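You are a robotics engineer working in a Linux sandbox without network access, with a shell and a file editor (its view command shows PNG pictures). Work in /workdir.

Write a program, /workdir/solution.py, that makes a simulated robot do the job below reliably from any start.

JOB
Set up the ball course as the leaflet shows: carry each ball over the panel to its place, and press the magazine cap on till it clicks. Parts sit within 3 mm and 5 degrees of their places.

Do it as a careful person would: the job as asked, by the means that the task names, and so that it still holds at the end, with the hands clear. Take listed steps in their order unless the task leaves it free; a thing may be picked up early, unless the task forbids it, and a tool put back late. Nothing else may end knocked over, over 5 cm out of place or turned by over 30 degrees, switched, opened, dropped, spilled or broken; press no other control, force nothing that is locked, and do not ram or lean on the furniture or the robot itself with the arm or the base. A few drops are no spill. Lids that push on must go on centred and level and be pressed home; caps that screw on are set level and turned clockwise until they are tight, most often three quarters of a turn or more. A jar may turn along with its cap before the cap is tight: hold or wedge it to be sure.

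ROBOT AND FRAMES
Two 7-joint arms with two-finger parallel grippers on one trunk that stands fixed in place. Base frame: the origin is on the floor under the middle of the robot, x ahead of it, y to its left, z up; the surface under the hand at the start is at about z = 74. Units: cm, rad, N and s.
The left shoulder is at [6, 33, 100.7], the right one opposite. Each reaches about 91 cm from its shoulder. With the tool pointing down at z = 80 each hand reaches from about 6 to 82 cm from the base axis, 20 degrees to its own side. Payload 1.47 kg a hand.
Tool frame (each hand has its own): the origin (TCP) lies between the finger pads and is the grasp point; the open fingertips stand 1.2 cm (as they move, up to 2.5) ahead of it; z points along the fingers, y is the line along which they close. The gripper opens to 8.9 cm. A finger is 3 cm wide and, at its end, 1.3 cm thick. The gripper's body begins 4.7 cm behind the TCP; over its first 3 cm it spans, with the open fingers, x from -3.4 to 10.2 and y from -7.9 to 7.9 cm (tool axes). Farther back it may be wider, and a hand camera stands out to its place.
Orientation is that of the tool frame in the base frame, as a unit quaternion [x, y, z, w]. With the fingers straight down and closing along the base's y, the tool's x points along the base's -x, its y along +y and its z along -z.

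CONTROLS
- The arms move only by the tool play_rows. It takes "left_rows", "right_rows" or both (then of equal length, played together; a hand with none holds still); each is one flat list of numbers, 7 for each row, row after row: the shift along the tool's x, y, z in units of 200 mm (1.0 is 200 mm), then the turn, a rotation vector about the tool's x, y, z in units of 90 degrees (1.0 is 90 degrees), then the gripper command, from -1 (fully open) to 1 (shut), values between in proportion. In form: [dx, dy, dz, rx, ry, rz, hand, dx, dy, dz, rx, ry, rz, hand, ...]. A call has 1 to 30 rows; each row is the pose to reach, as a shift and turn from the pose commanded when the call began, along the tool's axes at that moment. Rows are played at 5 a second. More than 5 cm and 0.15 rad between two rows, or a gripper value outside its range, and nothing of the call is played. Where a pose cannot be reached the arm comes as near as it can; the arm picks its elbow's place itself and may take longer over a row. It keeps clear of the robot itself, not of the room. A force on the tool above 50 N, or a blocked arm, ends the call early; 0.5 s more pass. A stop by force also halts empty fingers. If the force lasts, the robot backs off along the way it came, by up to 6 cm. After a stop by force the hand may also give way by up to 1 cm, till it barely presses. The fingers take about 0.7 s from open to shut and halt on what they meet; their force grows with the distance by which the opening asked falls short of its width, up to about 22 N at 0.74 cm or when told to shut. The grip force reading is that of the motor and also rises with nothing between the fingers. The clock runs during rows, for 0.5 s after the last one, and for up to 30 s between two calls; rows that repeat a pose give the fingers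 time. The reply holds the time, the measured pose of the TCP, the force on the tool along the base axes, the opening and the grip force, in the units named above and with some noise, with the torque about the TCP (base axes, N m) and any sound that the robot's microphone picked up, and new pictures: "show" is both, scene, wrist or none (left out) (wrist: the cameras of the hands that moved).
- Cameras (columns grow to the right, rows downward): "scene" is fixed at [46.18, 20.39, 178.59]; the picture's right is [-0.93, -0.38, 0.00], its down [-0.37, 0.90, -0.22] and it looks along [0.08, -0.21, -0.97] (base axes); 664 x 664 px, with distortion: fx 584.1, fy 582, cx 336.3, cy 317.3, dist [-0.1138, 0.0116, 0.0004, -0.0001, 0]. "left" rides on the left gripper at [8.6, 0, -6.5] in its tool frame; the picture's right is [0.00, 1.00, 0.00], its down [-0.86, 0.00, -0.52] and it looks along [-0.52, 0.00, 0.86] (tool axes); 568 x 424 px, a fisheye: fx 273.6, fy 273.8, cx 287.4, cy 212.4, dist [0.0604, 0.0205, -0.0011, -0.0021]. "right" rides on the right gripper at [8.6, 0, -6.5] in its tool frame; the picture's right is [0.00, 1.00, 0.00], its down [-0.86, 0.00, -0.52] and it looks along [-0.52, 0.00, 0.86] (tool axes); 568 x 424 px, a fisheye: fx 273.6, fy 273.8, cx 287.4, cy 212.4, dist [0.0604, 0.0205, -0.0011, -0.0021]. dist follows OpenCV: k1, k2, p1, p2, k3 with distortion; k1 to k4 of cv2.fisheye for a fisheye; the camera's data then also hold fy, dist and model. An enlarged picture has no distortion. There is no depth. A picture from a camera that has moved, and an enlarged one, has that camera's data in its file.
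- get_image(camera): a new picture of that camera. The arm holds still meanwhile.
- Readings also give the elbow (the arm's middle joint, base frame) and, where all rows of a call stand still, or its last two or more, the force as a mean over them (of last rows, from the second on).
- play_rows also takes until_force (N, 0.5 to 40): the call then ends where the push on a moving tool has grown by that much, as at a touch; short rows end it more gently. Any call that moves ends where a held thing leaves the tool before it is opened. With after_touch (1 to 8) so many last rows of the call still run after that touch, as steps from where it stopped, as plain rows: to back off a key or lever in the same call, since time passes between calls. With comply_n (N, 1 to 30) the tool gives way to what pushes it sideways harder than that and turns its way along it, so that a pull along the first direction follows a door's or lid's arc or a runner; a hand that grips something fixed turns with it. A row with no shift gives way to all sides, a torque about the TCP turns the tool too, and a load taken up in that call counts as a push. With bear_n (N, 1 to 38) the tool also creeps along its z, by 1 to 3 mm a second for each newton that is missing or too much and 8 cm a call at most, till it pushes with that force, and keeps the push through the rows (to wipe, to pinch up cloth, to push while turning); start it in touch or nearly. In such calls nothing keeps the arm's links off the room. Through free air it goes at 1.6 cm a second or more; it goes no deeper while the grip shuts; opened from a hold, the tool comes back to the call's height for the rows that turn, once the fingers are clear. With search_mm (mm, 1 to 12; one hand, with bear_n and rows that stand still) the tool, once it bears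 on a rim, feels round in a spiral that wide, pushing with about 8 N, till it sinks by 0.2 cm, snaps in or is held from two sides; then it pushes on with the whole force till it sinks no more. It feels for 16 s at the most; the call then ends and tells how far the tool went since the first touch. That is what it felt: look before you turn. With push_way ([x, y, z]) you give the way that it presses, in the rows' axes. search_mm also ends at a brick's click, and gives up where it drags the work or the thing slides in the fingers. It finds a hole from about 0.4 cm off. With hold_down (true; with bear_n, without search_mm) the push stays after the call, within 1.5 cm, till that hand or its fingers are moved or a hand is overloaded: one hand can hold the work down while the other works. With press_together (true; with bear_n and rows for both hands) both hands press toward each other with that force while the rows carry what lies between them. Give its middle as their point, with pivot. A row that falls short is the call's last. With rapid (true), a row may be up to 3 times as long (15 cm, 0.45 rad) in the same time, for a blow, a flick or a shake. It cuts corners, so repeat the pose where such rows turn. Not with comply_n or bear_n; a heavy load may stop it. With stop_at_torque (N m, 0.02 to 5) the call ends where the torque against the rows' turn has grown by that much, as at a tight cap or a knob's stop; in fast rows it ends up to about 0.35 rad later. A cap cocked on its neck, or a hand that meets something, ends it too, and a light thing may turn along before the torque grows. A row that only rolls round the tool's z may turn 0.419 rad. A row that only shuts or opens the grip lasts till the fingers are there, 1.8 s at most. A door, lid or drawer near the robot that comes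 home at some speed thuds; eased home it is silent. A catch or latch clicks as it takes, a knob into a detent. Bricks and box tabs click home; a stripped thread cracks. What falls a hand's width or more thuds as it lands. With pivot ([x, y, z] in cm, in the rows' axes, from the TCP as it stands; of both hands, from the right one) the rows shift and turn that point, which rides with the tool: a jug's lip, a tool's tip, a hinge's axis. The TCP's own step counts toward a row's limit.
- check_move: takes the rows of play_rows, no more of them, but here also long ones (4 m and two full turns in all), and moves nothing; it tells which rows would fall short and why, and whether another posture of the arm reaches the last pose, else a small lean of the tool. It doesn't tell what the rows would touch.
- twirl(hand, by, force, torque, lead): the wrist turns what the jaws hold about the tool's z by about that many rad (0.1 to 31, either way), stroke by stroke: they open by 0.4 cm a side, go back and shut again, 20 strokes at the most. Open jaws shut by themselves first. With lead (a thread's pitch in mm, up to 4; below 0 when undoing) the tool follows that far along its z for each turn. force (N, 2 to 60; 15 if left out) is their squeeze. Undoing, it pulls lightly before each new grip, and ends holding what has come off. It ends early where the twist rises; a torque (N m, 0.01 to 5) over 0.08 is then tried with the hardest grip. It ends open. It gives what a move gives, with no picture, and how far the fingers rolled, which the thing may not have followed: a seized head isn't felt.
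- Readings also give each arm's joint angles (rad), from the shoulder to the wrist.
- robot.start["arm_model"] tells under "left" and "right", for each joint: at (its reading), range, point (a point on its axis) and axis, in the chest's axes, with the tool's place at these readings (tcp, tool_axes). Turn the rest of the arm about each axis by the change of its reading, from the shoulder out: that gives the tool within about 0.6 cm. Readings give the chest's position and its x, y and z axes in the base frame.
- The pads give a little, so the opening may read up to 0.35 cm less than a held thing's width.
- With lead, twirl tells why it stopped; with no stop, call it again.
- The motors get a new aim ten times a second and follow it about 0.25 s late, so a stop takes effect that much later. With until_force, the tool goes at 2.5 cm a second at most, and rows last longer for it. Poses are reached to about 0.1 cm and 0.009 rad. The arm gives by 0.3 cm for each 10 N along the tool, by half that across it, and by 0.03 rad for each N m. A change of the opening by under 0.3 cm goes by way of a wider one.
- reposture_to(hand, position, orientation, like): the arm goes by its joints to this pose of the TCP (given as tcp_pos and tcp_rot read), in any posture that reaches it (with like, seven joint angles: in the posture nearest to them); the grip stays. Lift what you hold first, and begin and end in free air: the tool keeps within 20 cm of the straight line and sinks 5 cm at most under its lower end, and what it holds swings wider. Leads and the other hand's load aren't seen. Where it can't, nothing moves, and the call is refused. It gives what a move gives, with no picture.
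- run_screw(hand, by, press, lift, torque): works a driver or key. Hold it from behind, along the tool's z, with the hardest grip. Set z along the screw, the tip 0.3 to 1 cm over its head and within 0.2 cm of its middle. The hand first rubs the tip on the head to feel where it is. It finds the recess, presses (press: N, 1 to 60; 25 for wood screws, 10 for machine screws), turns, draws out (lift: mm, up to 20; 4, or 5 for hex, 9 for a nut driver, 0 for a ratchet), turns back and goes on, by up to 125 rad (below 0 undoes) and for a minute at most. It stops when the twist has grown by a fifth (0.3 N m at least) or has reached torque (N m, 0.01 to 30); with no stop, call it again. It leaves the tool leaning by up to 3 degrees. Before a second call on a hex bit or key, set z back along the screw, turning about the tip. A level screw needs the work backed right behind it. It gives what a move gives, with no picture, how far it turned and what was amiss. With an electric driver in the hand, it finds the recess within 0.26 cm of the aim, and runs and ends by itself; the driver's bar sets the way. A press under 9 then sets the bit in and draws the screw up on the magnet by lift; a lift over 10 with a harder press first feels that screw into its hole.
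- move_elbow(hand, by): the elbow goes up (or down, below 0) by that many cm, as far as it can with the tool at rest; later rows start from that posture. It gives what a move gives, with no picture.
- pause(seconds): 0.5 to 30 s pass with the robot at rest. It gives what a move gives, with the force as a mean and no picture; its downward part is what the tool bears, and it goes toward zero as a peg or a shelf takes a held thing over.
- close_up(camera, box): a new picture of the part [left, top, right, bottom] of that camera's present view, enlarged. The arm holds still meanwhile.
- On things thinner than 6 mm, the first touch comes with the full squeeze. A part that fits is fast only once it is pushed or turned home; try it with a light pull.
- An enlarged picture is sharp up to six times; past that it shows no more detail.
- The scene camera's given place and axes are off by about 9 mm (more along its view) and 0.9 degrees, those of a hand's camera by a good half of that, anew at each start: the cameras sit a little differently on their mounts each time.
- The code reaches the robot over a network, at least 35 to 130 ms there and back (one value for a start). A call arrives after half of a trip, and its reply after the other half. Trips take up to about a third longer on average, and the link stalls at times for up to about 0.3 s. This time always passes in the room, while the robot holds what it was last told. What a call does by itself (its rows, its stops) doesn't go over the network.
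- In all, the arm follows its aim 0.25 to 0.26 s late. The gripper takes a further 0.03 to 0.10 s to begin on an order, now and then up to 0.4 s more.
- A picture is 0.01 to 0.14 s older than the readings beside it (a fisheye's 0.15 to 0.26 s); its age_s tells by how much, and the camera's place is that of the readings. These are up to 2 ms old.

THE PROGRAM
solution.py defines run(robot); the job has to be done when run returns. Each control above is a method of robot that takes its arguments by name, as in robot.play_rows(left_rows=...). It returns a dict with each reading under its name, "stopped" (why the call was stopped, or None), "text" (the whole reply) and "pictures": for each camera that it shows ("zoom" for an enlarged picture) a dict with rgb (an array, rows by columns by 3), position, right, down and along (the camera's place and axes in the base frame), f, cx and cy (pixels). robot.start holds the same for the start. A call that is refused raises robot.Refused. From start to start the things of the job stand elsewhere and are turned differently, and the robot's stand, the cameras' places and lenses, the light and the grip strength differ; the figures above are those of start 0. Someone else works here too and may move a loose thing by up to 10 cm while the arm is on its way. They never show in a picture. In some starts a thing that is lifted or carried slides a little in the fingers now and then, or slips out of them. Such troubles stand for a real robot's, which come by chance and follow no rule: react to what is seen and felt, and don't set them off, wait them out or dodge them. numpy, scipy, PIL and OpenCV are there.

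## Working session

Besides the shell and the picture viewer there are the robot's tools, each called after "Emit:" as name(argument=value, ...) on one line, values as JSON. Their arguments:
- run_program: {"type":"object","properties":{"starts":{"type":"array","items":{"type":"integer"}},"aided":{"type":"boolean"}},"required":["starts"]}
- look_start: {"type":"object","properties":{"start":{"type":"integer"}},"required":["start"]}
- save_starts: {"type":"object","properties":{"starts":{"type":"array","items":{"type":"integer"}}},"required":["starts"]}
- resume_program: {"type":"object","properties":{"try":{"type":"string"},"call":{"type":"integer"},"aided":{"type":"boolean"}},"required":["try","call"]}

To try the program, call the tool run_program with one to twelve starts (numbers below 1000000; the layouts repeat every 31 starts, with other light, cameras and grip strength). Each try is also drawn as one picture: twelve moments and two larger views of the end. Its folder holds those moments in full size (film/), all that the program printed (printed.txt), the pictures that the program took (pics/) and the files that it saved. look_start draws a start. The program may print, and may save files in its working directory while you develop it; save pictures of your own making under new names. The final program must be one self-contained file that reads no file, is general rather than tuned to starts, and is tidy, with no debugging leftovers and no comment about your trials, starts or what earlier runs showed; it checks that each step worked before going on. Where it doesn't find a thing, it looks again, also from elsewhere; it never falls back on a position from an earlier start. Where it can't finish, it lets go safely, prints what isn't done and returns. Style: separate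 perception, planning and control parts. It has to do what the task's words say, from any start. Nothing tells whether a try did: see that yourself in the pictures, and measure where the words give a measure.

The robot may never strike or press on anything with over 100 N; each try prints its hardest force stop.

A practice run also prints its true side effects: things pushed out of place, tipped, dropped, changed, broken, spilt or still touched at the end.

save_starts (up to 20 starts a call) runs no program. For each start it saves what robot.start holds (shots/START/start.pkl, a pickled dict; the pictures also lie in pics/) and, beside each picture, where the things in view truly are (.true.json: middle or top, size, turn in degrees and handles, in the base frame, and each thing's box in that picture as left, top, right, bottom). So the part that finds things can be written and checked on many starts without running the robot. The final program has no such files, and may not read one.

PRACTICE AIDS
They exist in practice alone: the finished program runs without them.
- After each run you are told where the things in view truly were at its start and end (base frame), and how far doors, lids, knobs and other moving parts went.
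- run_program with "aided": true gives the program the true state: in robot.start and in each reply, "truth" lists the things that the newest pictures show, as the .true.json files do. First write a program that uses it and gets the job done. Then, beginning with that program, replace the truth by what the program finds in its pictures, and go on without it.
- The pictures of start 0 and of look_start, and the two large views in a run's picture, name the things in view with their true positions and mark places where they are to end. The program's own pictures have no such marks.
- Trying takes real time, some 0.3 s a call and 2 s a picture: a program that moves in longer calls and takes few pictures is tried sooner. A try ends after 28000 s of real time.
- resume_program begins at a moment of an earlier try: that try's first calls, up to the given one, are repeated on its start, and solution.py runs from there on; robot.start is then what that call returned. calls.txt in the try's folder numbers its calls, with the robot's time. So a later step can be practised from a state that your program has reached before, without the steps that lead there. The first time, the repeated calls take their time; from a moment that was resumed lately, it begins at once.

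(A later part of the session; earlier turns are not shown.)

```bash
cd /workdir; cat src/a_head.py src/b_things.py
```

```text
"""Sets up the ball course shown on the leaflet with a two-armed robot.

The file has five parts: geometry, perception, planning, control and the job itself.
Lengths are in cm, forces in N and angles in degrees unless a name says otherwise.
"""
import itertools
from collections import Counter
from contextlib import suppress
from functools import cached_property
from typing import NamedTuple

import cv2
import numpy as np
from scipy.linalg import block_diag
from scipy.spatial.transform import Rotation

# ======================================================================================
# Geometry
# ======================================================================================

X, Y, Z = np.eye(3)
TABLE = 74.0


def unit(v):
    v = np.asarray(v, float)
    return v / np.maximum(np.linalg.norm(v, axis=-1, keepdims=True), 1e-12)


def turn(axis, degrees):
    return Rotation.from_rotvec(np.radians(degrees) * np.asarray(axis, float)).as_matrix()


def rotvec(matrix):
    return Rotation.from_matrix(matrix).as_rotvec()


def from_rotvec(vector):
    return Rotation.from_rotvec(vector).as_matrix()


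def angle_between(a, b):
    return float(np.degrees(np.arccos(np.clip(unit(a) @ unit(b), -1, 1))))


def aligning(a, b):
    """The smallest rotation that takes direction a to direction b."""
    axis = np.cross(a, b)
    return turn(unit(axis if np.linalg.norm(axis) > 1e-9 else np.cross(a, [0.6, 0.8, 0.1])), angle_between(a, b))


def azimuth(v):
    return float(np.degrees(np.arctan2(v[1], v[0])))


def wrap(degrees, period=360.0):
    return (degrees + period / 2) % period - period / 2


def ramp(x, low, high):
    return np.clip((x - low) / (high - low), 0, 1)


class Pose:
    """A position p and a rotation R. Calling it takes points from its own frame outward."""

    def __init__(self, p=(0, 0, 0), R=np.eye(3)):
        self.p, self.R = np.array(p, float), np.array(R, float)

    def __call__(self, points):
        return np.asarray(points, float) @ self.R.T + self.p

    def __matmul__(self, other):
        return Pose(self(other.p), self.R @ other.R)

    def inverse(self):
        return Pose(-self.p @ self.R, self.R.T)

    def shifted(self, shift):
        return Pose(self.p + shift, self.R)

    def near(self, other, cm, degrees):
        return np.linalg.norm(self.p - other.p) < cm and np.linalg.norm(rotvec(self.R.T @ other.R)) < np.radians(degrees)

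    @property
    def axis(self):
        return self.R[:, 2]


class Solids(NamedTuple):
    """A union of boxes, cylinders and spheres; `curved` marks the axes along which each is round."""
    centre: np.ndarray
    axes: np.ndarray
    half: np.ndarray
    curved: np.ndarray

    def placed(self, pose):
        return Solids(pose(self.centre), pose.R @ self.axes, self.half, self.curved)

    def _local(self, points):
        return np.matmul(points[None] - self.centre[:, None], self.axes)

    def distance(self, points):
        """Signed distance from each point to the nearest surface."""
        p, curved = self._local(points), self.curved[:, None]
        radial = np.sqrt((p * p * curved).sum(-1)) - self.half[:, :1]
        radial[~self.curved[:, 0]] = -np.inf
        q = np.concatenate([np.where(curved, -np.inf, abs(p) - self.half[:, None]), radial[..., None]], -1)
        return (np.linalg.norm(np.maximum(q, 0), axis=-1) + np.minimum(q.max(-1), 0)).min(0)

    def hides(self, points, eye, grow=-0.04):
        """Tells for each point whether a solid lies between it and the eye."""
        o = self._local(points)
        d = self._local(eye[None]) - o + 1e-9
        half, curved = self.half[:, None] + grow, self.curved[:, None]
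        near, far = (-half - o) / d, (half - o) / d
        enter, leave = np.minimum(near, far).max(-1), np.maximum(near, far).min(-1)
        a, b = (d * d * curved).sum(-1) + 1e-12, (o * d * curved).sum(-1)
        root = np.sqrt(np.maximum(b * b - a * ((o * o * curved).sum(-1) - half[..., 0] ** 2), 0))
        enter, leave = np.maximum(enter, (-b - root) / a), np.minimum(leave, (-b + root) / a)
        return ((enter < leave) & (leave > 0) & (enter < 1)).any(0)

    def bounds(self):
        """The lowest and the highest corner of a box round them all."""
        spans = self.axes * self.half[:, None]
        extent = (abs(spans) * ~self.curved[:, None]).sum(-1) + np.linalg.norm(spans * self.curved[:, None], axis=-1)
        return (self.centre - extent).min(0), (self.centre + extent).max(0)

    def skin(self, spacing):
        """Points spread over the surfaces."""
        points = []
        for centre, axes, half, curved in zip(*self):
            steps = [np.linspace(-1, 1, int(np.ceil(2 * h / spacing)) + 1) for h in half]
            grid = np.stack(np.meshgrid(*steps), -1).reshape(-1, 3)
            grid = grid[abs(grid).max(1) > 0.999]
            if curved.any():
                grid[:, curved] = unit(grid[:, curved]) * abs(grid[:, curved]).max(1, keepdims=True)
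            points.append(grid * half @ axes.T + centre)
        return np.vstack(points)


def join(parts):
    """Joins named tuples of arrays field by field."""
    parts = list(parts)
    return type(parts[0])(*map(np.concatenate, zip(*parts)))


def box(x, y, z, curved=(False, False, False)):
    """A box given by its extent (from, to) along each axis."""
    extent = np.array([x, y, z], float)
    return Solids(extent.mean(1)[None], np.eye(3)[None], np.ptp(extent, axis=1)[None] / 2, np.array([curved]))


def cylinder(radius, z, at=(0, 0)):
    return box((at[0] - radius, at[0] + radius), (at[1] - radius, at[1] + radius), z, (True, True, False))


def sphere(radius):
    return box(*[(-radius, radius)] * 3, (True, True, True))


class Outline(NamedTuple):
    """Points on the edges of a thing, with the way the colour changes on leaving it (zero: any way)."""
    point: np.ndarray
    tangent: np.ndarray
    outward: np.ndarray
    change: np.ndarray

    def where(self, keep):
        return Outline(*(field[keep] for field in self))


LEAVING = {None: (0, 0, 0), "white": (-1, -1, -1), "black": (1, 1, 1), "blue": (1, 0, -1), "red": (-2, 1, 1),
           "green": (2, -3, 2), "orange": (-1, 0, 1), "yellow": (-1, -1, 2), "tinted": (0, 1, 2)}


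def outline(point, tangent, outward, colour):
    fields = (point, tangent, outward, unit(LEAVING[colour]))
    return Outline(*(np.broadcast_to(np.asarray(f, float), np.shape(point)) for f in fields))


def spokes(count):
    a = np.linspace(0, 2 * np.pi, count, endpoint=False)
    return np.column_stack([np.cos(a), np.sin(a), 0 * a])


def ring(radius, centre, colour=None, out=1, up=0, count=40):
    radial = spokes(count)
    return outline(centre + radius * radial, np.cross(Z, radial), out * radial + up * Z, colour)


def line(a, b, count, outward=Z, colour=None):
    a, b = np.array(a, float), np.array(b, float)
    return outline(a + np.outer((np.arange(count) + 0.5) / count, b - a), unit(b - a), outward, colour)


def flanks(radius, z, eye, colour=None, count=14):
    """The two sides of a cylinder about the z axis as the eye sees them."""
    toward = unit(eye * [1, 1, 0])
    cos = min(radius / max(np.hypot(*eye[:2]), 1e-6), 1.0)
    sides = [cos * toward + s * np.sqrt(1 - cos * cos) * np.cross(Z, toward) for s in (-1, 1)]
    edges = join(line(radius * n + z[0] * Z, radius * n + z[1] * Z, count, n, colour) for n in sides)
    return edges.where(np.full(2 * count, cos < 0.8))


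def end_silhouette(radius, z, up, eye, colour=None, count=40):
    """The part of a cylinder's end circle (up: 1 the top, -1 the foot) that borders on the background."""
    edges, radial = ring(radius, z * Z, colour, 1, up, count), spokes(count)
    sight = eye - edges.point
    return edges.where(((sight * radial).sum(1) > 0) != (up * sight[:, 2] > 0))


def box_silhouette(solid, eye, colour=None, spacing=0.5):
    centre, axes, half = solid.centre[0], solid.axes[0], solid.half[0]
    eye, edges = (eye - centre) @ axes, []
    for i, s, t in itertools.product(range(3), (-1, 1), (-1, 1)):
        j, k = (i + 1) % 3, (i + 2) % 3
        if (s * eye[j] > half[j]) != (t * eye[k] > half[k]):
            middle, along = centre + s * half[j] * axes[:, j] + t * half[k] * axes[:, k], half[i] * axes[:, i]
            count = max(3, int(2 * half[i] / spacing))
            edges.append(line(middle - along, middle + along, count, s * axes[:, j] + t * axes[:, k], colour))
    return join(edges)


# The things. Each has its origin in the middle of its foot (a ball: at its centre) and its z axis up.

class Thing:
    """A loose thing, as perception and planning know it.

    `solids` is the room it takes, `cover` the part that hides its own edges, `marks` a list of
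    (colour, weight, points) that tell it from its surroundings, and `rests` the ways it can lie on a level.
    """
    cover = None
    round_about = []
    rests = [[Pose()]]
    reaches = (0.4, 0.25, 0.15, 0.1)
    trials = 3

    @cached_property
    def skin(self):
        return self.solids.skin(0.7 if self.solids.half.max() < 20 and self is not BINDER else 1.5)

    @cached_property
    def middle(self):
        return np.mean(self.solids.bounds(), axis=0)

    def __repr__(self):
        return self.name


class Panel(Thing):
    """The fixed base of the course: x runs from its blue front strip to the back, y to the magazine's end."""
    name = "panel"
    TOP, SOCKET_DEPTH = 3.0, 2.2
    TUBE_MOUTH = np.array([0, 11.5, TOP + 2.8])
    NEAR_MOUTH = np.array([-4, -11, TOP + 2.6])
    FAR_MOUTH = np.array([4, -11, TOP + 2.6])
    GUIDE_MOUTH = np.array([0, 0, TOP + 4.0])
    BASE = box((-8, 8), (-17.4, 17.4), (0, TOP))
    SLATS = np.arange(-16, 17, 2.0)
    solids = join([BASE, box((-6, 6), (-19.3, 19.3), (0, 0.6)),
                   cylinder(3.08, (TOP, TUBE_MOUTH[2]), TUBE_MOUTH),
                   cylinder(1.37, (TOP, NEAR_MOUTH[2]), NEAR_MOUTH), cylinder(1.37, (TOP, FAR_MOUTH[2]), FAR_MOUTH),
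                   box((-7.16, -5.26), (-0.98, 0.98), (TOP, GUIDE_MOUTH[2])),
                   box((5.26, 7.16), (-0.98, 0.98), (TOP, GUIDE_MOUTH[2]))])
    cover = solids

    def outline(self, eye):
        edges = [ring(3.08, self.TUBE_MOUTH, count=60), ring(2.53, self.TUBE_MOUTH, count=60)]
        edges += [ring(r, mouth, count=30) for mouth in (self.NEAR_MOUTH, self.FAR_MOUTH) for r in (1.37, 0.98)]
        top = self.GUIDE_MOUTH[2]
        for s in (-1, 1):
            edges.append(line((7.16 * s, -0.8, top), (7.16 * s, 0.8, top), 10))
            for t in (-1, 1):
                edges.append(line((7.0 * s, 0.98 * t, top), (5.4 * s, 0.98 * t, top), 6))
                edges.append(line((5.26 * s, 0.6 * t, top), (5.26 * s, 0.9 * t, top), 3))
        for y in self.SLATS:
            away = 1 if y > eye[1] else -1
            edges.append(line((-7.4, y + 0.75 * away, self.TOP), (7.8, y + 0.75 * away, self.TOP), 8, away * Y, "white"))
            edges.append(line((-7.63, y - 0.6, self.TOP), (-7.63, y + 0.6, self.TOP), 3, X, "blue"))
            edges.append(line((7.97, y - 0.6, self.TOP), (7.97, y + 0.6, self.TOP), 2))
        return join(edges)

    def brightness(self, x, y):
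        """How light the top is at the given places, against the table."""
        grey = np.ones_like(x)
        on = (abs(x) < 8) & (abs(y) < 17.4)
        grey[on & ((abs(wrap(y, 2.0)) > 0.75) | (abs(y) > 16.75))] = 0.2
        grey[on & (x < -7.63)] = 0.5
        grey[np.hypot(abs(x) - 4, y - self.FAR_MOUTH[1]) < 2.1] = 0.2
        grey[np.hypot(x, y - self.TUBE_MOUTH[1]) < 3.2] = 1.0
        return grey



def turned(rest, period=360, step=10):
    return [Pose(R=turn(Z, yaw)) @ rest for yaw in range(0, period, step)]


def on_axis(heights):
    return np.outer(heights, Z)


def grid(x, y, z):
    return np.array(list(itertools.product(x, y, z)), float)


class Ball(Thing):
    RADIUS, width = 1.9, 3.8
    solids, round_about = sphere(RADIUS), [0, 1, 2]
    rests = [[Pose(RADIUS * Z)]]

    def __init__(self, colour):
        self.name, self.colour = colour + " ball", colour
        self.marks = [(colour, 1, np.vstack([0 * Z, 1.1 * spokes(8)])), (colour, -1, 3.2 * spokes(12))]

    def outline(self, eye):
        share, facing = self.RADIUS / np.linalg.norm(eye), aligning(Z, eye)
        edges = ring(self.RADIUS * np.sqrt(1 - share ** 2), self.RADIUS * share * Z, None if self.colour == "white" else self.colour, count=48)
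        return edges._replace(**{key: getattr(edges, key) @ facing.T for key in ("point", "tangent", "outward")})


class Cap(Thing):
    name = "cap"
    RADIUS, HEIGHT, SKIRT, width = 2.75, 1.8, 0.8, 5.5
    solids, round_about = cylinder(RADIUS, (0, HEIGHT)), [2]
    marks = [("blue", 1, np.vstack([0 * Z, 2 * spokes(10)]) + Z), ("blue", -1, 4.2 * spokes(12) + Z)]

    def outline(self, eye):
        return join([end_silhouette(self.RADIUS - 0.05, self.HEIGHT - 0.05, 1, eye, "blue", 60),
                     end_silhouette(self.RADIUS, 0.05, -1, eye, "blue", 60), flanks(self.RADIUS, (0.3, 1.5), eye, "blue", 4)])


class Tube(Thing):
    name = "tube"
    RADIUS, HEIGHT, BAND, width = 2.34, 12.2, (10.2, 11.0), 4.68
    solids, round_about = cylinder(RADIUS, (0, HEIGHT)), [2]
    marks = [("azure", 1.0, RADIUS * spokes(16) + 10.6 * Z), ("beige", 0.7, on_axis(np.arange(2, 9))),
             ("beige", -0.5, np.vstack([5.5 * spokes(8) + 3 * Z, 5.5 * spokes(8) + 7 * Z])), ("azure", -0.5, on_axis([3, 5]))]
    rests, trials = [[Pose()], turned(Pose((-HEIGHT / 2, 0, RADIUS), turn(Y, 90)))], 12

    def outline(self, eye):
        return join([ring(self.RADIUS + 0.02, self.BAND[0] * Z, "blue", 0, -1), ring(self.RADIUS + 0.02, self.BAND[1] * Z, "blue", 0, 1),
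                     flanks(self.RADIUS, (0.5, 9.8), eye, "tinted"), end_silhouette(self.RADIUS, 0, -1, eye),
                     end_silhouette(self.RADIUS, self.HEIGHT + 0.04, 1, eye)])


class Stand(Thing):
    STEM, CUP, HOLLOW, CUP_HEIGHT, width = 0.79, 2.1, 1.3, 1.2, 4.2
    round_about, trials = [2], 12

    def __init__(self, name, height, cup_colour):
        self.name, self.height, self.neck, self.cup_colour = name, height, height - self.CUP_HEIGHT, cup_colour
        self.solids = self.cover = join([cylinder(self.STEM, (0, self.neck)), cylinder(self.CUP, (self.neck, height))])
        self.skin = cylinder(self.CUP + 0.2, (0, height)).skin(0.7)  # a hand from above cannot use the room under the cup
        stem, cup = np.arange(0.5, self.neck - 0.9), 1.5 * spokes(8) + (height - 0.6) * Z
        self.marks = [("azure", 1.5, on_axis(stem)), ("azure", -1, np.vstack([2.2 * spokes(8) + 2 * Z, on_axis([-1.5, height + 1])])),
                      (cup_colour, 0.4, cup)]
        lean = 90 - np.degrees(np.arctan2(self.CUP - self.STEM, self.neck))
        self.rests = [[Pose()], turned(Pose((-height / 2, 0, self.STEM * np.sin(np.radians(lean))), turn(Y, lean)))]

    def outline(self, eye):
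        colour = "white" if self.cup_colour == "white" else None
        return join([ring(self.CUP, self.height * Z, count=48), ring(self.HOLLOW, self.height * Z, count=24),
                     end_silhouette(self.CUP, self.neck, -1, eye), flanks(self.CUP, (self.neck + 0.2, self.height - 0.2), eye, colour, 3),
                     flanks(self.STEM, (0.3, self.neck - 0.2), eye, "blue", int(3 * self.neck)),
                     end_silhouette(self.STEM, 0.03, -1, eye, "blue", 20)])


class Plate(Thing):
    name = "hurdle plate"
    HEIGHT, width = 8.5, 0.6
    solids = box((-6, 6), (-0.3, 0.3), (0, HEIGHT))
    marks = [("yellow", 1, grid(np.arange(-5, 5.1, 2), [0], [2, 4, 5.5, 8.2])),
             ("yellow", -1, np.vstack([grid([-8, 8], [0], [4, 8]), grid([-4, 0, 4], [-5, 5], [8])]))]
    rests = [turned(Pose(), 180, 6)]

    def outline(self, eye):
        tops = [line((-6, 0.3 * s, self.HEIGHT), (6, 0.3 * s, self.HEIGHT), 24, s * Y - Z, "white") for s in (-1, 1) if s * eye[1] > 1]
        return join([box_silhouette(self.solids, eye, "yellow"), *tops])


class PartsRack(Thing):
    name = "parts rack"
    BASE = box((-13, 13), (-3, 3), (0, 0.8))
    SOCKETS, SLOT = (-10.0, -3.5), Pose((7, 0, 0.8))
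    solids = join([BASE, box((3, 11), (-1.1, 1.1), (0, 2.2)), *(cylinder(1.45, (0, 2.6), (x, 0)) for x in SOCKETS)])
    cover = solids
    marks = [("grey", 1, grid(np.arange(-12, 12.1, 3), [-2.2, 2.2], [0.5])),
             ("grey", -1, np.vstack([grid(np.arange(-12, 12.1, 4), [-4.5, 4.5], [0.5]), grid([-14.5, 14.5], [-2, 0, 2], [0.5])]))]
    rests = [turned(Pose(), 360, 4)]
    reaches = (1.0, 0.6, 0.3, 0.15)

    def outline(self, eye):
        return join([box_silhouette(self.BASE, eye, "black", 1.0),
                     *(ring(r, (x, 0, 2.6), count=20) for x in self.SOCKETS for r in (0.95, 1.4))])


class BallRack(Thing):
    name = "ball rack"
    BASE = box((-6.8, 6.8), (-10.2, 10.2), (0, 0.5))
    solids = join([BASE, *(cylinder(1.75, (0, 1.1), at) for at in grid((-3.4, 3.4), (-6.8, 0, 6.8), [0]))])
    marks = [("blue", 1, grid([-6, -2, 2, 6], [-9.4, -5, 0, 5, 9.4], [0.5])),
             ("blue", -1, np.vstack([grid([-8, 8], [-9, -3, 3, 9], [0.5]), grid([-5, 0, 5], [-11.5, 11.5], [0.5])]))]
    rests = [turned(Pose(), 180, 4)]
    reaches = (1.0, 0.6, 0.3, 0.15)

    def outline(self, eye):
        return box_silhouette(self.BASE, eye, "blue", 1.0)


class Binder(Thing):
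    name = "binder"
    solids = box((-14.25, 14.25), (-3.9, 3.9), (0, 31.8))
    marks = [("blue", 1, grid([-13.5, -7, 0, 7, 13.5], [-3.3, 3.3], [0.5, 4, 10])),
             ("blue", -0.7, grid([-12, -4, 4, 12], [-5, 5], [0])), ("blue", -0.3, grid([-15.5, 15.5], [-2, 2], [0, 4]))]
    rests = [turned(Pose(), 180, 6)]
    reaches = (1.0, 0.6, 0.3, 0.15)

    def outline(self, eye):
        return box_silhouette(self.solids, eye, "blue", 1.5)


class Leaflet(Thing):
    """A card folded like a tent; its origin is the middle of the printed side's lower edge, x pointing to the back."""
    name = "leaflet"
    LEAN, LENGTH = 27.0, 29.7
    FACE = Pose(R=turn(Y, LEAN))
    SHEET = box((0, 0.1), (-21, 21), (0, LENGTH)).placed(FACE)
    solids = join([box((0, 1), (-21, 21), (0, LENGTH)).placed(FACE), box((8, 19.3), (-21, 21), (0, 20))])
    marks = [("white", 1, FACE(grid([0], np.arange(-20, 20.1, 4), [1, 4, 8]))),
             ("white", -1, np.vstack([grid([-1.5], np.arange(-20, 20.1, 5), [0]), FACE(grid([0], [-22.5, 22.5], [1, 4, 8]))]))]
    rests = [turned(Pose(), 360, 4)]
    reaches = (1.0, 0.6, 0.3, 0.15)

    def outline(self, eye):
        return box_silhouette(self.SHEET, eye, "white", 1.5)


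PANEL, PLATE, TUBE, CAP = Panel(), Plate(), Tube(), Cap()
SHORT_STAND, TALL_STAND = Stand("short stand", 6.8, "grey"), Stand("tall stand", 10.8, "white")
BLACK, WHITE, RED, ORANGE, GREEN = (Ball(colour) for colour in ("black", "white", "red", "orange", "green"))
PARTS = (PLATE, TUBE, TALL_STAND, SHORT_STAND, CAP, BLACK, WHITE, RED, ORANGE, GREEN)
PARTS_RACK, BALL_RACK, LEAFLET, BINDER = PartsRack(), BallRack(), Leaflet(), Binder()

# The gripper, in the tool frame.

OPEN = 8.9
CAMERA_MOUNT = Pose((8.62, 0, -6.46), [[0, -0.856, -0.517], [1, 0, 0], [0, -0.517, 0.856]])
HAND_BODY = join([box((-3.2, 3.2), (-5.1, 5.1), (-15.5, -4.7)), box((-0.8, 0.8), (-8.7, 8.7), (-9, -4.7)),
                  box((-5.6, -3.2), (-1.8, 1.8), (-12, -8.3)), box((7.4, 11.2), (-1.5, 1.5), (-10.2, -6)),
                  box((3.2, 7.4), (-0.8, 0.8), (-13, -9.5)), cylinder(4.6, (-29, -15.5))])


def tip_reach(opening):
    """How far the fingertips stand ahead of the TCP; the linkage swings them forward as they close."""
    return float(np.sqrt(5.5 ** 2 - (opening / 2 - 0.9) ** 2) - 3.0)


def fingers(opening):
    tip, gap, parts = tip_reach(opening), opening / 2, []
    for s in (-1, 1):
        parts += [box((-1.55, 1.55), (s * gap, s * (gap + 0.7)), (tip - 4.2, tip)),
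                  box((-0.9, 0.9), (s * gap, s * (gap + 1.3)), (tip - 4.2, tip - 0.5)),
                  box((-1.2, 1.2), (s * gap, s * (gap + 2.6)), (tip - 5.0, tip - 3.7)),
                  box((-1.2, 1.2), (s * gap, s * (gap + 3.3)), (tip - 7.4, tip - 5.0))]
    return join(parts)
```

```bash
cd /workdir; cat src/f_plan.py src/g_control.py
```

```text
class Seat(NamedTuple):
    """Where the hand is to leave a thing, how far above that it comes clear of its holder, and how hard to push it there."""
    thing: Thing
    pose: Pose
    depth: float
    push: float


def on_level(thing, pose):
    return Seat(thing, pose, 0.6, 3.0) if isinstance(thing, Ball) else Seat(thing, pose, 2.0, 6.0)


class Step(NamedTuple):
    """A step of the leaflet: the thing's place on its carrier, and how far it is to fall there from the hand."""
    thing: Thing
    carrier: Thing
    place: Pose
    depth: float
    push: float
    fall: float = 0.0

    def target(self, table):
        return table.poses[self.carrier] @ self.place

    def seat(self, table):
        return Seat(self.thing, self.target(table) @ Pose(self.fall * Z), self.depth, self.push)

    def is_done(self, table, cm=0.35, degrees=4.5):
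        known = self.thing in table.poses and self.carrier in table.poses
        return known and is_at(self.thing, table.poses[self.thing], self.target(table), cm, degrees)


def is_at(thing, pose, target, cm, degrees):
    lean = 0 if isinstance(thing, Ball) else angle_between(pose.axis, target.axis)
    return np.linalg.norm(pose(thing.middle) - target(thing.middle)) < cm and lean < degrees


def in_tube(ball, layer):
    height = (2 * layer + 1) * Ball.RADIUS
    return Step(ball, TUBE, Pose(height * Z), 0.6, 0.0, Tube.HEIGHT + 1.4 - height)


def on_stand(ball, stand):
    return Step(ball, stand, Pose((stand.height + np.sqrt(Ball.RADIUS ** 2 - Stand.HOLLOW ** 2)) * Z), 0.6, 3.0)


def in_socket(thing, mouth, depth=Panel.SOCKET_DEPTH):
    return Step(thing, PANEL, Pose(mouth - depth * Z), depth, 8.0)


STEPS = (in_socket(PLATE, Panel.GUIDE_MOUTH, Panel.GUIDE_MOUTH[2] - Panel.TOP),
         in_socket(TUBE, Panel.TUBE_MOUTH),
         in_tube(BLACK, 0), in_tube(WHITE, 1), in_tube(RED, 2),
         Step(CAP, TUBE, Pose((Tube.HEIGHT - Cap.SKIRT) * Z), Cap.SKIRT, 20.0),
         in_socket(SHORT_STAND, Panel.NEAR_MOUTH), in_socket(TALL_STAND, Panel.FAR_MOUTH),
         on_stand(ORANGE, SHORT_STAND), on_stand(GREEN, TALL_STAND))


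def open_steps(table):
    return [step for step in STEPS if not step.is_done(table)]


class Stop(NamedTuple):
    """A tool pose at which to take or leave a thing, how wide the fingers open there and how much room they have."""
    cost: float
    tool: Pose
    opening: float
    gap: float


class Transfer(NamedTuple):
    cost: float
    side: str
    pick: Stop
    place: Stop

    @property
    def roomy(self):
        return self.pick.gap > 0.45


def spins(step):
    return [Pose(R=turn(Z, yaw)) for yaw in range(0, 360, step)]


def hold(point, width, bite, tilt, aside=0.0):
    """The tool pose that has the point `bite` cm behind the fingertips and `aside` cm off the pads' middle."""
    return stance(point, 0, tilt) @ Pose((-aside, 0, bite - tip_reach(width)))


def holds_of(thing):
    """The ways to hold a thing, as tool poses in its frame, and the turns that leave the thing as it is."""
    tilts = (0, 7, 14, 21, 30, 40, 50, 60, 70, 80, 90, -10, -25, -45)
    if isinstance(thing, Ball):
        return ([hold(0 * Z, thing.width, 0.9, 0)],
                [spin @ Pose(R=turn(Y, -tilt) @ turn(X, roll)) for spin in spins(10)
                 for tilt in (0, 6, 12, 18, 25, 32, 40, -10) for roll in (0, -11, 11)])
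    if thing is PLATE:
        return [hold((along, 0, thing.HEIGHT - 1.2), thing.width, 1.8, tilt)
                for along in (0, 2.5, -2.5) for tilt in (0, 10, 20, -10, -20)], spins(180)
    if thing is CAP:
        return [hold((0.35 + 0.85 * np.sin(np.radians(abs(tilt)))) * Z, thing.width, 0, tilt, -0.7 * np.clip(tilt / 15, -1, 1))
                for tilt in (0, 6, 12, 18, 24, 30, 36, -8, -16)], spins(10)
    if thing is TUBE:
        return [hold((thing.HEIGHT - 1.8) * Z, thing.width, 1.6, tilt) for tilt in tilts], spins(10)
    return [hold((thing.height - 0.6) * Z, thing.width, 1.3, tilt) for tilt in tilts], spins(10)


def forearm(side, tool):
    wrist = wrist_of(side, tool.p, tool.axis)
    return cylinder(5.5, (-4, 25)).placed(Pose(wrist, aligning(Z, SHOULDERS[side] - wrist)))


def lowest(tool, body):
    return join(body).placed(tool).bounds()[0][2]


def raised(tool, body, level):
    return tool.shifted(max(0.0, level - lowest(tool, body)) * Z)


class Room:
    """What the hand has to keep clear of. At CRUISE it clears whatever may stand loose on the table."""
    CRUISE = TABLE + 15.0
    FAR = 2.0

    def __init__(self, table, without=None, more=()):
        self.clouds = [pose(thing.skin) for thing, pose in table.poses.items() if thing is not without] + list(more)
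        self.lows, self.highs = np.array([(cloud.min(0), cloud.max(0)) for cloud in self.clouds]).swapaxes(0, 1)

    def gaps(self, side, tool, body):
        """How far the body (a list of solids in the tool's frame) and the forearm keep from the table and each thing."""
        return self.gaps_of([part.placed(tool) for part in body] + [forearm(side, tool)])

    def gaps_of(self, all_solids):
        gaps = np.full(len(self.clouds) + 1, self.FAR)
        for solids in all_solids:
            low, high = solids.bounds()
            gaps[-1] = min(gaps[-1], 2 * (low[2] - TABLE))
            low, high = low - self.FAR, high + self.FAR
            for i in np.flatnonzero(((self.highs > low) & (self.lows < high)).all(1)):
                near = self.clouds[i][((self.clouds[i] > low) & (self.clouds[i] < high)).all(1)]
                gaps[i] = solids.distance(near).min(initial=gaps[i])
        return gaps

    def flight(self, side, tools, body, level=CRUISE):
        """A clear route from the first tool pose to above the last one, by way of those between, at least at this level."""
        best = (-np.inf, None)
        for height in np.arange(level, self.CRUISE + 19, 1.5):
            route = [leaned(side, raised(tool, body, height)) for tool in tools]
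            samples = sweep([stance_of(side, tool) for tool in route], 3.0, 15.0)
            gap = min(self.gaps(side, tool, body).min() for tool in samples)
            if gap > best[0] + 0.1:
                best = gap, route
            if gap >= self.FAR:
                break
        return best[1]


def posture_costs(side, tools, rise):
    """How awkward each pose is for the arm, which must be able to rise from it; infinite where it cannot be taken."""
    position, axes = np.array([tool.p for tool in tools]), np.array([tool.R for tool in tools])
    spare = np.minimum(*(reach_left(side, position + lift * Z, axes[:, :, 2]) for lift in (0, rise)))
    outward, heading = position - SHOULDERS[side], np.cross(Z, axes[:, :, 1])
    twist = abs(wrap(np.degrees(np.arctan2(heading[:, 1], heading[:, 0]) - np.arctan2(outward[:, 1], outward[:, 0]))))
    tilt, roll = np.degrees(np.arccos(np.clip(-axes[:, 2, 2], -1, 1))), np.degrees(np.arcsin(abs(axes[:, 2, 1])))
    costs = (1 - ramp(spare, 0.5, 5)) ** 2 + 1.5 * (twist / MOST_TWIST) ** 3 + tilt / 40 + roll / 15
    return np.where((spare > 0.5) & (twist < MOST_TWIST) & (tilt < 92) & (roll < 20), costs, np.inf)


def best_stop(room, side, tools, rise, openings, bound, drawbacks=0.0):
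    """The best of some tool poses, if it costs less than the bound."""
    best, costs = None, posture_costs(side, tools, rise) + drawbacks
    bodies = [[HAND_BODY, fingers(opening)] for _, opening in openings]
    for rank, i in enumerate(np.argsort(costs)):
        if costs[i] >= bound or best and rank > 50 * best.cost:
            break
        for (extra, opening), body in zip(openings, bodies):
            if costs[i] + extra < bound:
                gaps = room.gaps(side, tools[i], body)
                total = costs[i] + extra + 3 * ((1 - gaps / room.FAR) ** 2).sum()
                if gaps.min() > 0.15 and total < bound:
                    best, bound = Stop(total, tools[i], opening, gaps.min()), total - 0.1
    return best


def plan_transfer(table, seat, refused=(), any_roomy=False):
    """Chooses the arm and the tool poses that take a thing to its seat, or returns None.

    `refused` lists sides and tool poses that have turned out not to work.
    """
    thing, start = seat.thing, table.poses[seat.thing]
    room, (holds, turns), best = Room(table, thing), holds_of(thing), None
    lifting_gap = room.gaps_of([thing.solids.placed(start.shifted(3.5 * Z))]).min()
    if isinstance(thing, Ball):
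        start = Pose(start.p)

    def stop(side, pose, way, rise, openings, bound, drawback=0.0):
        tools = [pose @ spin @ way for spin in turns]
        failed = [any(side == s and tool.near(other, 1.0, 20) for s, other in refused) for tool in tools]
        return best_stop(room, side, tools, rise, openings, bound, drawback + np.where(failed, np.inf, 0.0))

    for way, side in itertools.product(holds, SIDES):
        bound, lopsided = best.cost if best else 30.0, 0.4 * abs(way.p[0]) if thing is PLATE else 0.0
        pick = stop(side, start, way, 4.0, [(0, thing.width + 2.4), (0.8, thing.width + 1.2)], bound, lopsided)
        place = pick and stop(side, seat.pose, way, seat.depth + 2, [(0, thing.width + 1.5)], bound - pick.cost)
        if place:
            best = Transfer(pick.cost + place.cost, side, pick._replace(gap=min(pick.gap, lifting_gap)), place)
            if any_roomy and best.roomy:
                break
    return best


def has_room(table, seat, refused):
    plan = plan_transfer(table, seat, refused, any_roomy=True)
    return plan is not None and plan.roomy


def will_have_room(table, step, refused):
    """Tells whether the hand will get at the step's thing easily once the steps before it are done."""
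    for earlier in itertools.takewhile(lambda other_step: other_step is not step, STEPS):
        if not earlier.is_done(table):
            table = table.with_thing(earlier.thing, earlier.target(table))
    return has_room(table, step.seat(table), refused)


def free_spots(table, thing):
    """A few places on the bare table, beside or in front of the panel, that lie well apart from everything."""
    spots = table.panel(grid(np.arange(-18, 7, 2), np.arange(-44, 39, 2), [0]))
    room = np.minimum(table.solids(without=[thing]).distance(spots + Z), 10) - 0.01 * abs(spots[:, 1])
    chosen = []
    for spot in spots[np.argsort(-room)][:np.count_nonzero(room > 5)]:
        if len(chosen) < 3 and all(np.linalg.norm(spot - taken) > 15 for taken in chosen):
            chosen.append(spot)
    return chosen


def plan_clearing(table, refused):
    """A seat on the bare table for a thing that would be hard to get at when its turn comes, or that is in another's way."""
    steps = [step for step in STEPS if step.thing in table.poses and not step.is_done(table, 2.0, 20)]
    for number, step in enumerate(steps):
        if will_have_room(table, step, refused):
            continue
        at = table.poses[step.thing].p
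        for mover in steps[number:]:
            thing = mover.thing
            if thing is PLATE or np.linalg.norm(table.poses[thing].p - at) > 14:
                continue
            for spot in free_spots(table, thing):
                seat = on_level(thing, thing.rests[0][0].shifted(spot))
                after = table.with_thing(thing, seat.pose)
                if not will_have_room(after, step, refused):
                    continue
                if will_have_room(after, mover, refused) and has_room(table, seat, refused):
                    return seat
    return None


def plan_watch(table, side, seat, holder):
    """Where the free hand stands to see a thing from the side while the other hand, at `holder`, seats it. May be None."""
    arm = join([join([HAND_BODY, fingers(seat.thing.width)]).placed(holder), forearm(other(side), holder)])
    room = Room(table, more=[arm._replace(half=arm.half + 4.0).skin(3.0)])
    screens, points = join([table.solids(without=[TUBE]), arm]), seat.pose(seat.thing.skin[::7]) + 0.5 * seat.depth * Z
    tools, drawbacks = [], []
    for bearing, slant in itertools.product(range(0, 360, 15), (52, 62)):
        sight, facing = turn(Z, bearing) @ turn(Y, -slant) @ -Z, stance((0, 0, 0), bearing, slant + 9)
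        tool = raised(facing.shifted(points.mean(0) - 30 * sight - facing(CAMERA_MOUNT.p)), [HAND_BODY, fingers(OPEN)], Room.CRUISE)
        hidden = screens.hides(points, tool(CAMERA_MOUNT.p)).mean()
        tools.append(tool)
        drawbacks.append(4 * hidden + 3 * (1 - abs(sight @ holder.R[:, 1])))
    stop = best_stop(room, side, tools, 0.0, [(0, OPEN)], 30.0, np.array(drawbacks))
    return stop and stop.tool


def plan_press(table):
    """The arm, and the tool pose that sets its shut fingertips on the middle of the cap."""
    top, room = table.poses[CAP](Cap.HEIGHT * Z), Room(table, CAP)
    tools = [stance(top, yaw, tilt) @ Pose((1.55 if tilt else 0, 0, -tip_reach(0)))
             for yaw in range(0, 360, 15) for tilt in (0, 8, 16, 24, 32)]
    stops = {side: best_stop(room, side, tools, 3.0, [(0, 0.0)], 30.0) for side in SIDES}
    side = min(SIDES, key=lambda side: stops[side].cost if stops[side] else np.inf)
    return side, stops[side]


def clamped(thing, grip):
    """The pose in the tool frame that the closing fingers give a thing: centred and square between the pads."""
    if thing is PLATE:
        squaring = aligning(grip.R[:, 1], np.sign(grip.R[1, 1]) * Y)
    else:
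        squaring = np.eye(3) if isinstance(thing, Ball) else aligning(grip.axis, grip.axis * [1, 0, 1])
    return Pose(squaring @ grip.p * [1, 0, 1], squaring @ grip.R)


def following(thing, tool, before, after):
    """The tool pose that stands to the thing at `after` as the given one did at `before`, turned no more than need be."""
    return squared_up(thing, tool, tool.inverse() @ before, after)


def squared_up(thing, tool, grip, goal):
    """The tool pose nearest to the given one that puts the held thing at the goal."""
    held = tool @ grip
    if isinstance(thing, Ball):
        correction = np.eye(3)
    elif thing is PLATE:
        correction = max((goal.R @ spin.R @ held.R.T for spin in spins(180)), key=np.trace)
    else:
        correction = aligning(held.axis, goal.axis)
    return Pose(goal.p - correction @ tool.R @ grip.p, correction @ tool.R)


def plan_place(table, seat, side, grip, planned):
    """Where the tool has to be to seat a thing as it now sits in the fingers, or None. The planned stop is kept if it still does."""
    room, openings = Room(table, seat.thing), [(0, planned.opening)]
    kept = squared_up(seat.thing, planned.tool, grip, seat.pose)
    if reach_left(side, kept.p + seat.depth * Z, kept.axis) > -0.3 and room.gaps(side, kept, [HAND_BODY, fingers(planned.opening)]).min() > 0:
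        return planned._replace(tool=kept)
    way = Pose(-grip.p @ DOWNWARD, DOWNWARD) if isinstance(seat.thing, Ball) else grip.inverse()
    return best_stop(room, side, [seat.pose @ spin @ way for spin in holds_of(seat.thing)[1]], seat.depth + 1, openings, 30.0)


def corner_first(depth):
    """Poses of the plate, from its seat, that lead it into the guides: one corner goes in and leans on its guide, then the other."""
    corner, lean = -6 * X, turn(Y, -4)
    path = [Pose(corner + (x, 0, depth + z), lean) @ Pose(-corner) for x, z in ((0.17, 0.4), (0.17, -0.5), (-0.16, -0.5), (-0.12, -1.3))]
    return path + [Pose((depth - 1.3) * Z)]


# ======================================================================================
# Control
# ======================================================================================

class Setback(Exception):
    """Something did not go as planned; the step may be tried again."""


class Rig:
    """The robot's arms and cameras, with their latest readings."""
    PACES = {"quick": (9.0, 18.0), "steady": (2.5, 6.0), "slow": (2.0, 4.0), "feel": (0.45, 1.5), "creep": (0.15, 1.0)}

    def __init__(self, robot):
        self.robot, self.readings = robot, dict(robot.start)
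        self.cameras = {name: Camera(name) for name in ("scene", *SIDES)}
        self.asked_opening = dict.fromkeys(SIDES, OPEN)
        self.clicks = 0

    def tool(self, side):
        return Pose(self.readings[side + "_tcp_pos"], Rotation.from_quat(self.readings[side + "_tcp_rot"]).as_matrix())

    def opening(self, side):
        return self.readings[side + "_opening"]

    def force(self, side):
        return np.array(self.readings[side + "_ft_force"])

    def stance(self, side):
        return stance_of(side, self.tool(side), SIDES[side] * np.degrees(self.readings[side + "_joint angles"][6]))

    def view(self, camera, picture):
        if camera in SIDES:
            other_hand = [part.placed(self.tool(other(camera))) for part in (HAND_BODY, fingers(self.opening(other(camera))))]
            return View(picture, self.cameras[camera], self.tool(camera), self.opening(camera), other_hand)
        return View(picture, self.cameras[camera])

    def start_views(self):
        return [self.view(name, picture) for name, picture in self.robot.start["pictures"].items()]

    def look(self, camera):
        return self.view(camera, self.robot.get_image(camera=camera)["pictures"][camera])

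    def close_up(self, side, points, margin=1.0):
        """An enlarged view of the points from a hand's camera."""
        eye = self.tool(side) @ CAMERA_MOUNT
        wide = View({**self.robot.start["pictures"][side], "position": eye.p, **dict(zip(("right", "down", "along"), eye.R.T))}, Camera(side))
        pixels = wide.project(points)
        half = np.clip(np.ptp(pixels, axis=0).max() / 2 + margin * wide.scale_at(points.mean(0)), 48, 170)
        middle = np.clip((pixels.min(0) + pixels.max(0)) / 2, half, wide.size - half)
        frame = [int(edge) for edge in (*(middle - half), *(middle + half))]
        return self.view(side, self.robot.close_up(camera=side, box=frame)["pictures"]["zoom"])

    def rows(self, steps):
        """The rows for poses that are given for each hand in its present tool frame."""
        length, rows = max(map(len, steps.values())), {}
        for side, poses in steps.items():
            grip = float(np.clip(1 - 2 * self.asked_opening[side] / OPEN, -1, 1))
            poses = poses + poses[-1:] * (length - len(poses))
            rows[side + "_rows"] = [float(v) for p in poses for v in (*p.p / 20, *rotvec(p.R) / (np.pi / 2), grip)]
        return rows

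    def can_follow(self, side, poses):
        """Tells whether the arm, as it stands now, would get through these poses."""
        path = sweep([self.stance(side)] + [stance_of(side, p) for p in poses], 40.0, 90.0)
        with suppress(self.robot.Refused):
            return "short" not in self.robot.check_move(**self.rows({side: [self.tool(side).inverse() @ p for p in path]}))["text"]
        return True

    def wrist_flipped(self, side):
        return self.readings[side + "_joint angles"][5] < 0

    def stretch(self, side):
        """Stretches the arm out high, where wound-up joints can turn back to the middle of their ranges."""
        pose = stance(SHOULDERS[side] + (66, 0, 34), 0, 77)
        with suppress(self.robot.Refused):
            self.readings.update(self.robot.reposture_to(hand=side, position=pose.p.tolist(), like=[0, 0, 0, 1.7, 0, 0.1, 0],
                                                         orientation=Rotation.from_matrix(pose.R).as_quat().tolist()))

    def play(self, steps, **options):
        try:
            reply = self.robot.play_rows(**self.rows(steps), **options)
        except self.robot.Refused as refusal:
            raise Setback(f"a move was refused ({refusal})") from refusal
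        self.readings.update(reply)
        self.clicks += any(word in str(reply.get("heard")) for word in ("click", "snap"))
        return reply

    def move(self, routes, pace="steady", rest=2, **options):
        """Takes each given hand through its list of poses and lets it come to rest. Returns the last reply."""
        paths = {side: sweep([self.stance(side)] + [stance_of(side, p) for p in poses], *self.PACES[pace])
                 for side, poses in routes.items()}
        paths = {side: poses + poses[-1:] * rest for side, poses in paths.items()}
        if pace == "quick":
            options["rapid"] = True
        while True:
            steps = {side: [self.tool(side).inverse() @ p for p in poses[:30]] for side, poses in paths.items()}
            overturned = [i for poses in steps.values() for i, p in enumerate(poses) if np.linalg.norm(rotvec(p.R)) > 2.8]
            count = max(1, min(overturned + [30]))
            reply = self.play({side: poses[:count] for side, poses in steps.items()}, **options)
            paths = {side: poses[count:] for side, poses in paths.items() if poses[count:]}
            if reply["stopped"] or not paths:
                return reply

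    def shift(self, shifts, pace, rest=2, **options):
        """Moves each given hand straight by a vector of the base frame, without turning it."""
        count = max(1, int(np.ceil(max(map(np.linalg.norm, shifts.values())) / self.PACES[pace][0])))
        shares = [*np.arange(1, count + 1) / count, *[1.0] * rest]
        if pace == "quick":
            options["rapid"] = True
        for first in range(0, len(shares), 30):
            begun = shares[first - 1] if first else 0.0
            reply = self.play({side: [Pose((share - begun) * shift @ self.tool(side).R) for share in shares[first:first + 30]]
                               for side, shift in shifts.items()}, **options)
            if reply["stopped"]:
                break
        return reply

    def set_fingers(self, side, opening):
        self.asked_opening[side] = opening
        return self.play({side: [Pose()] * 2})
```

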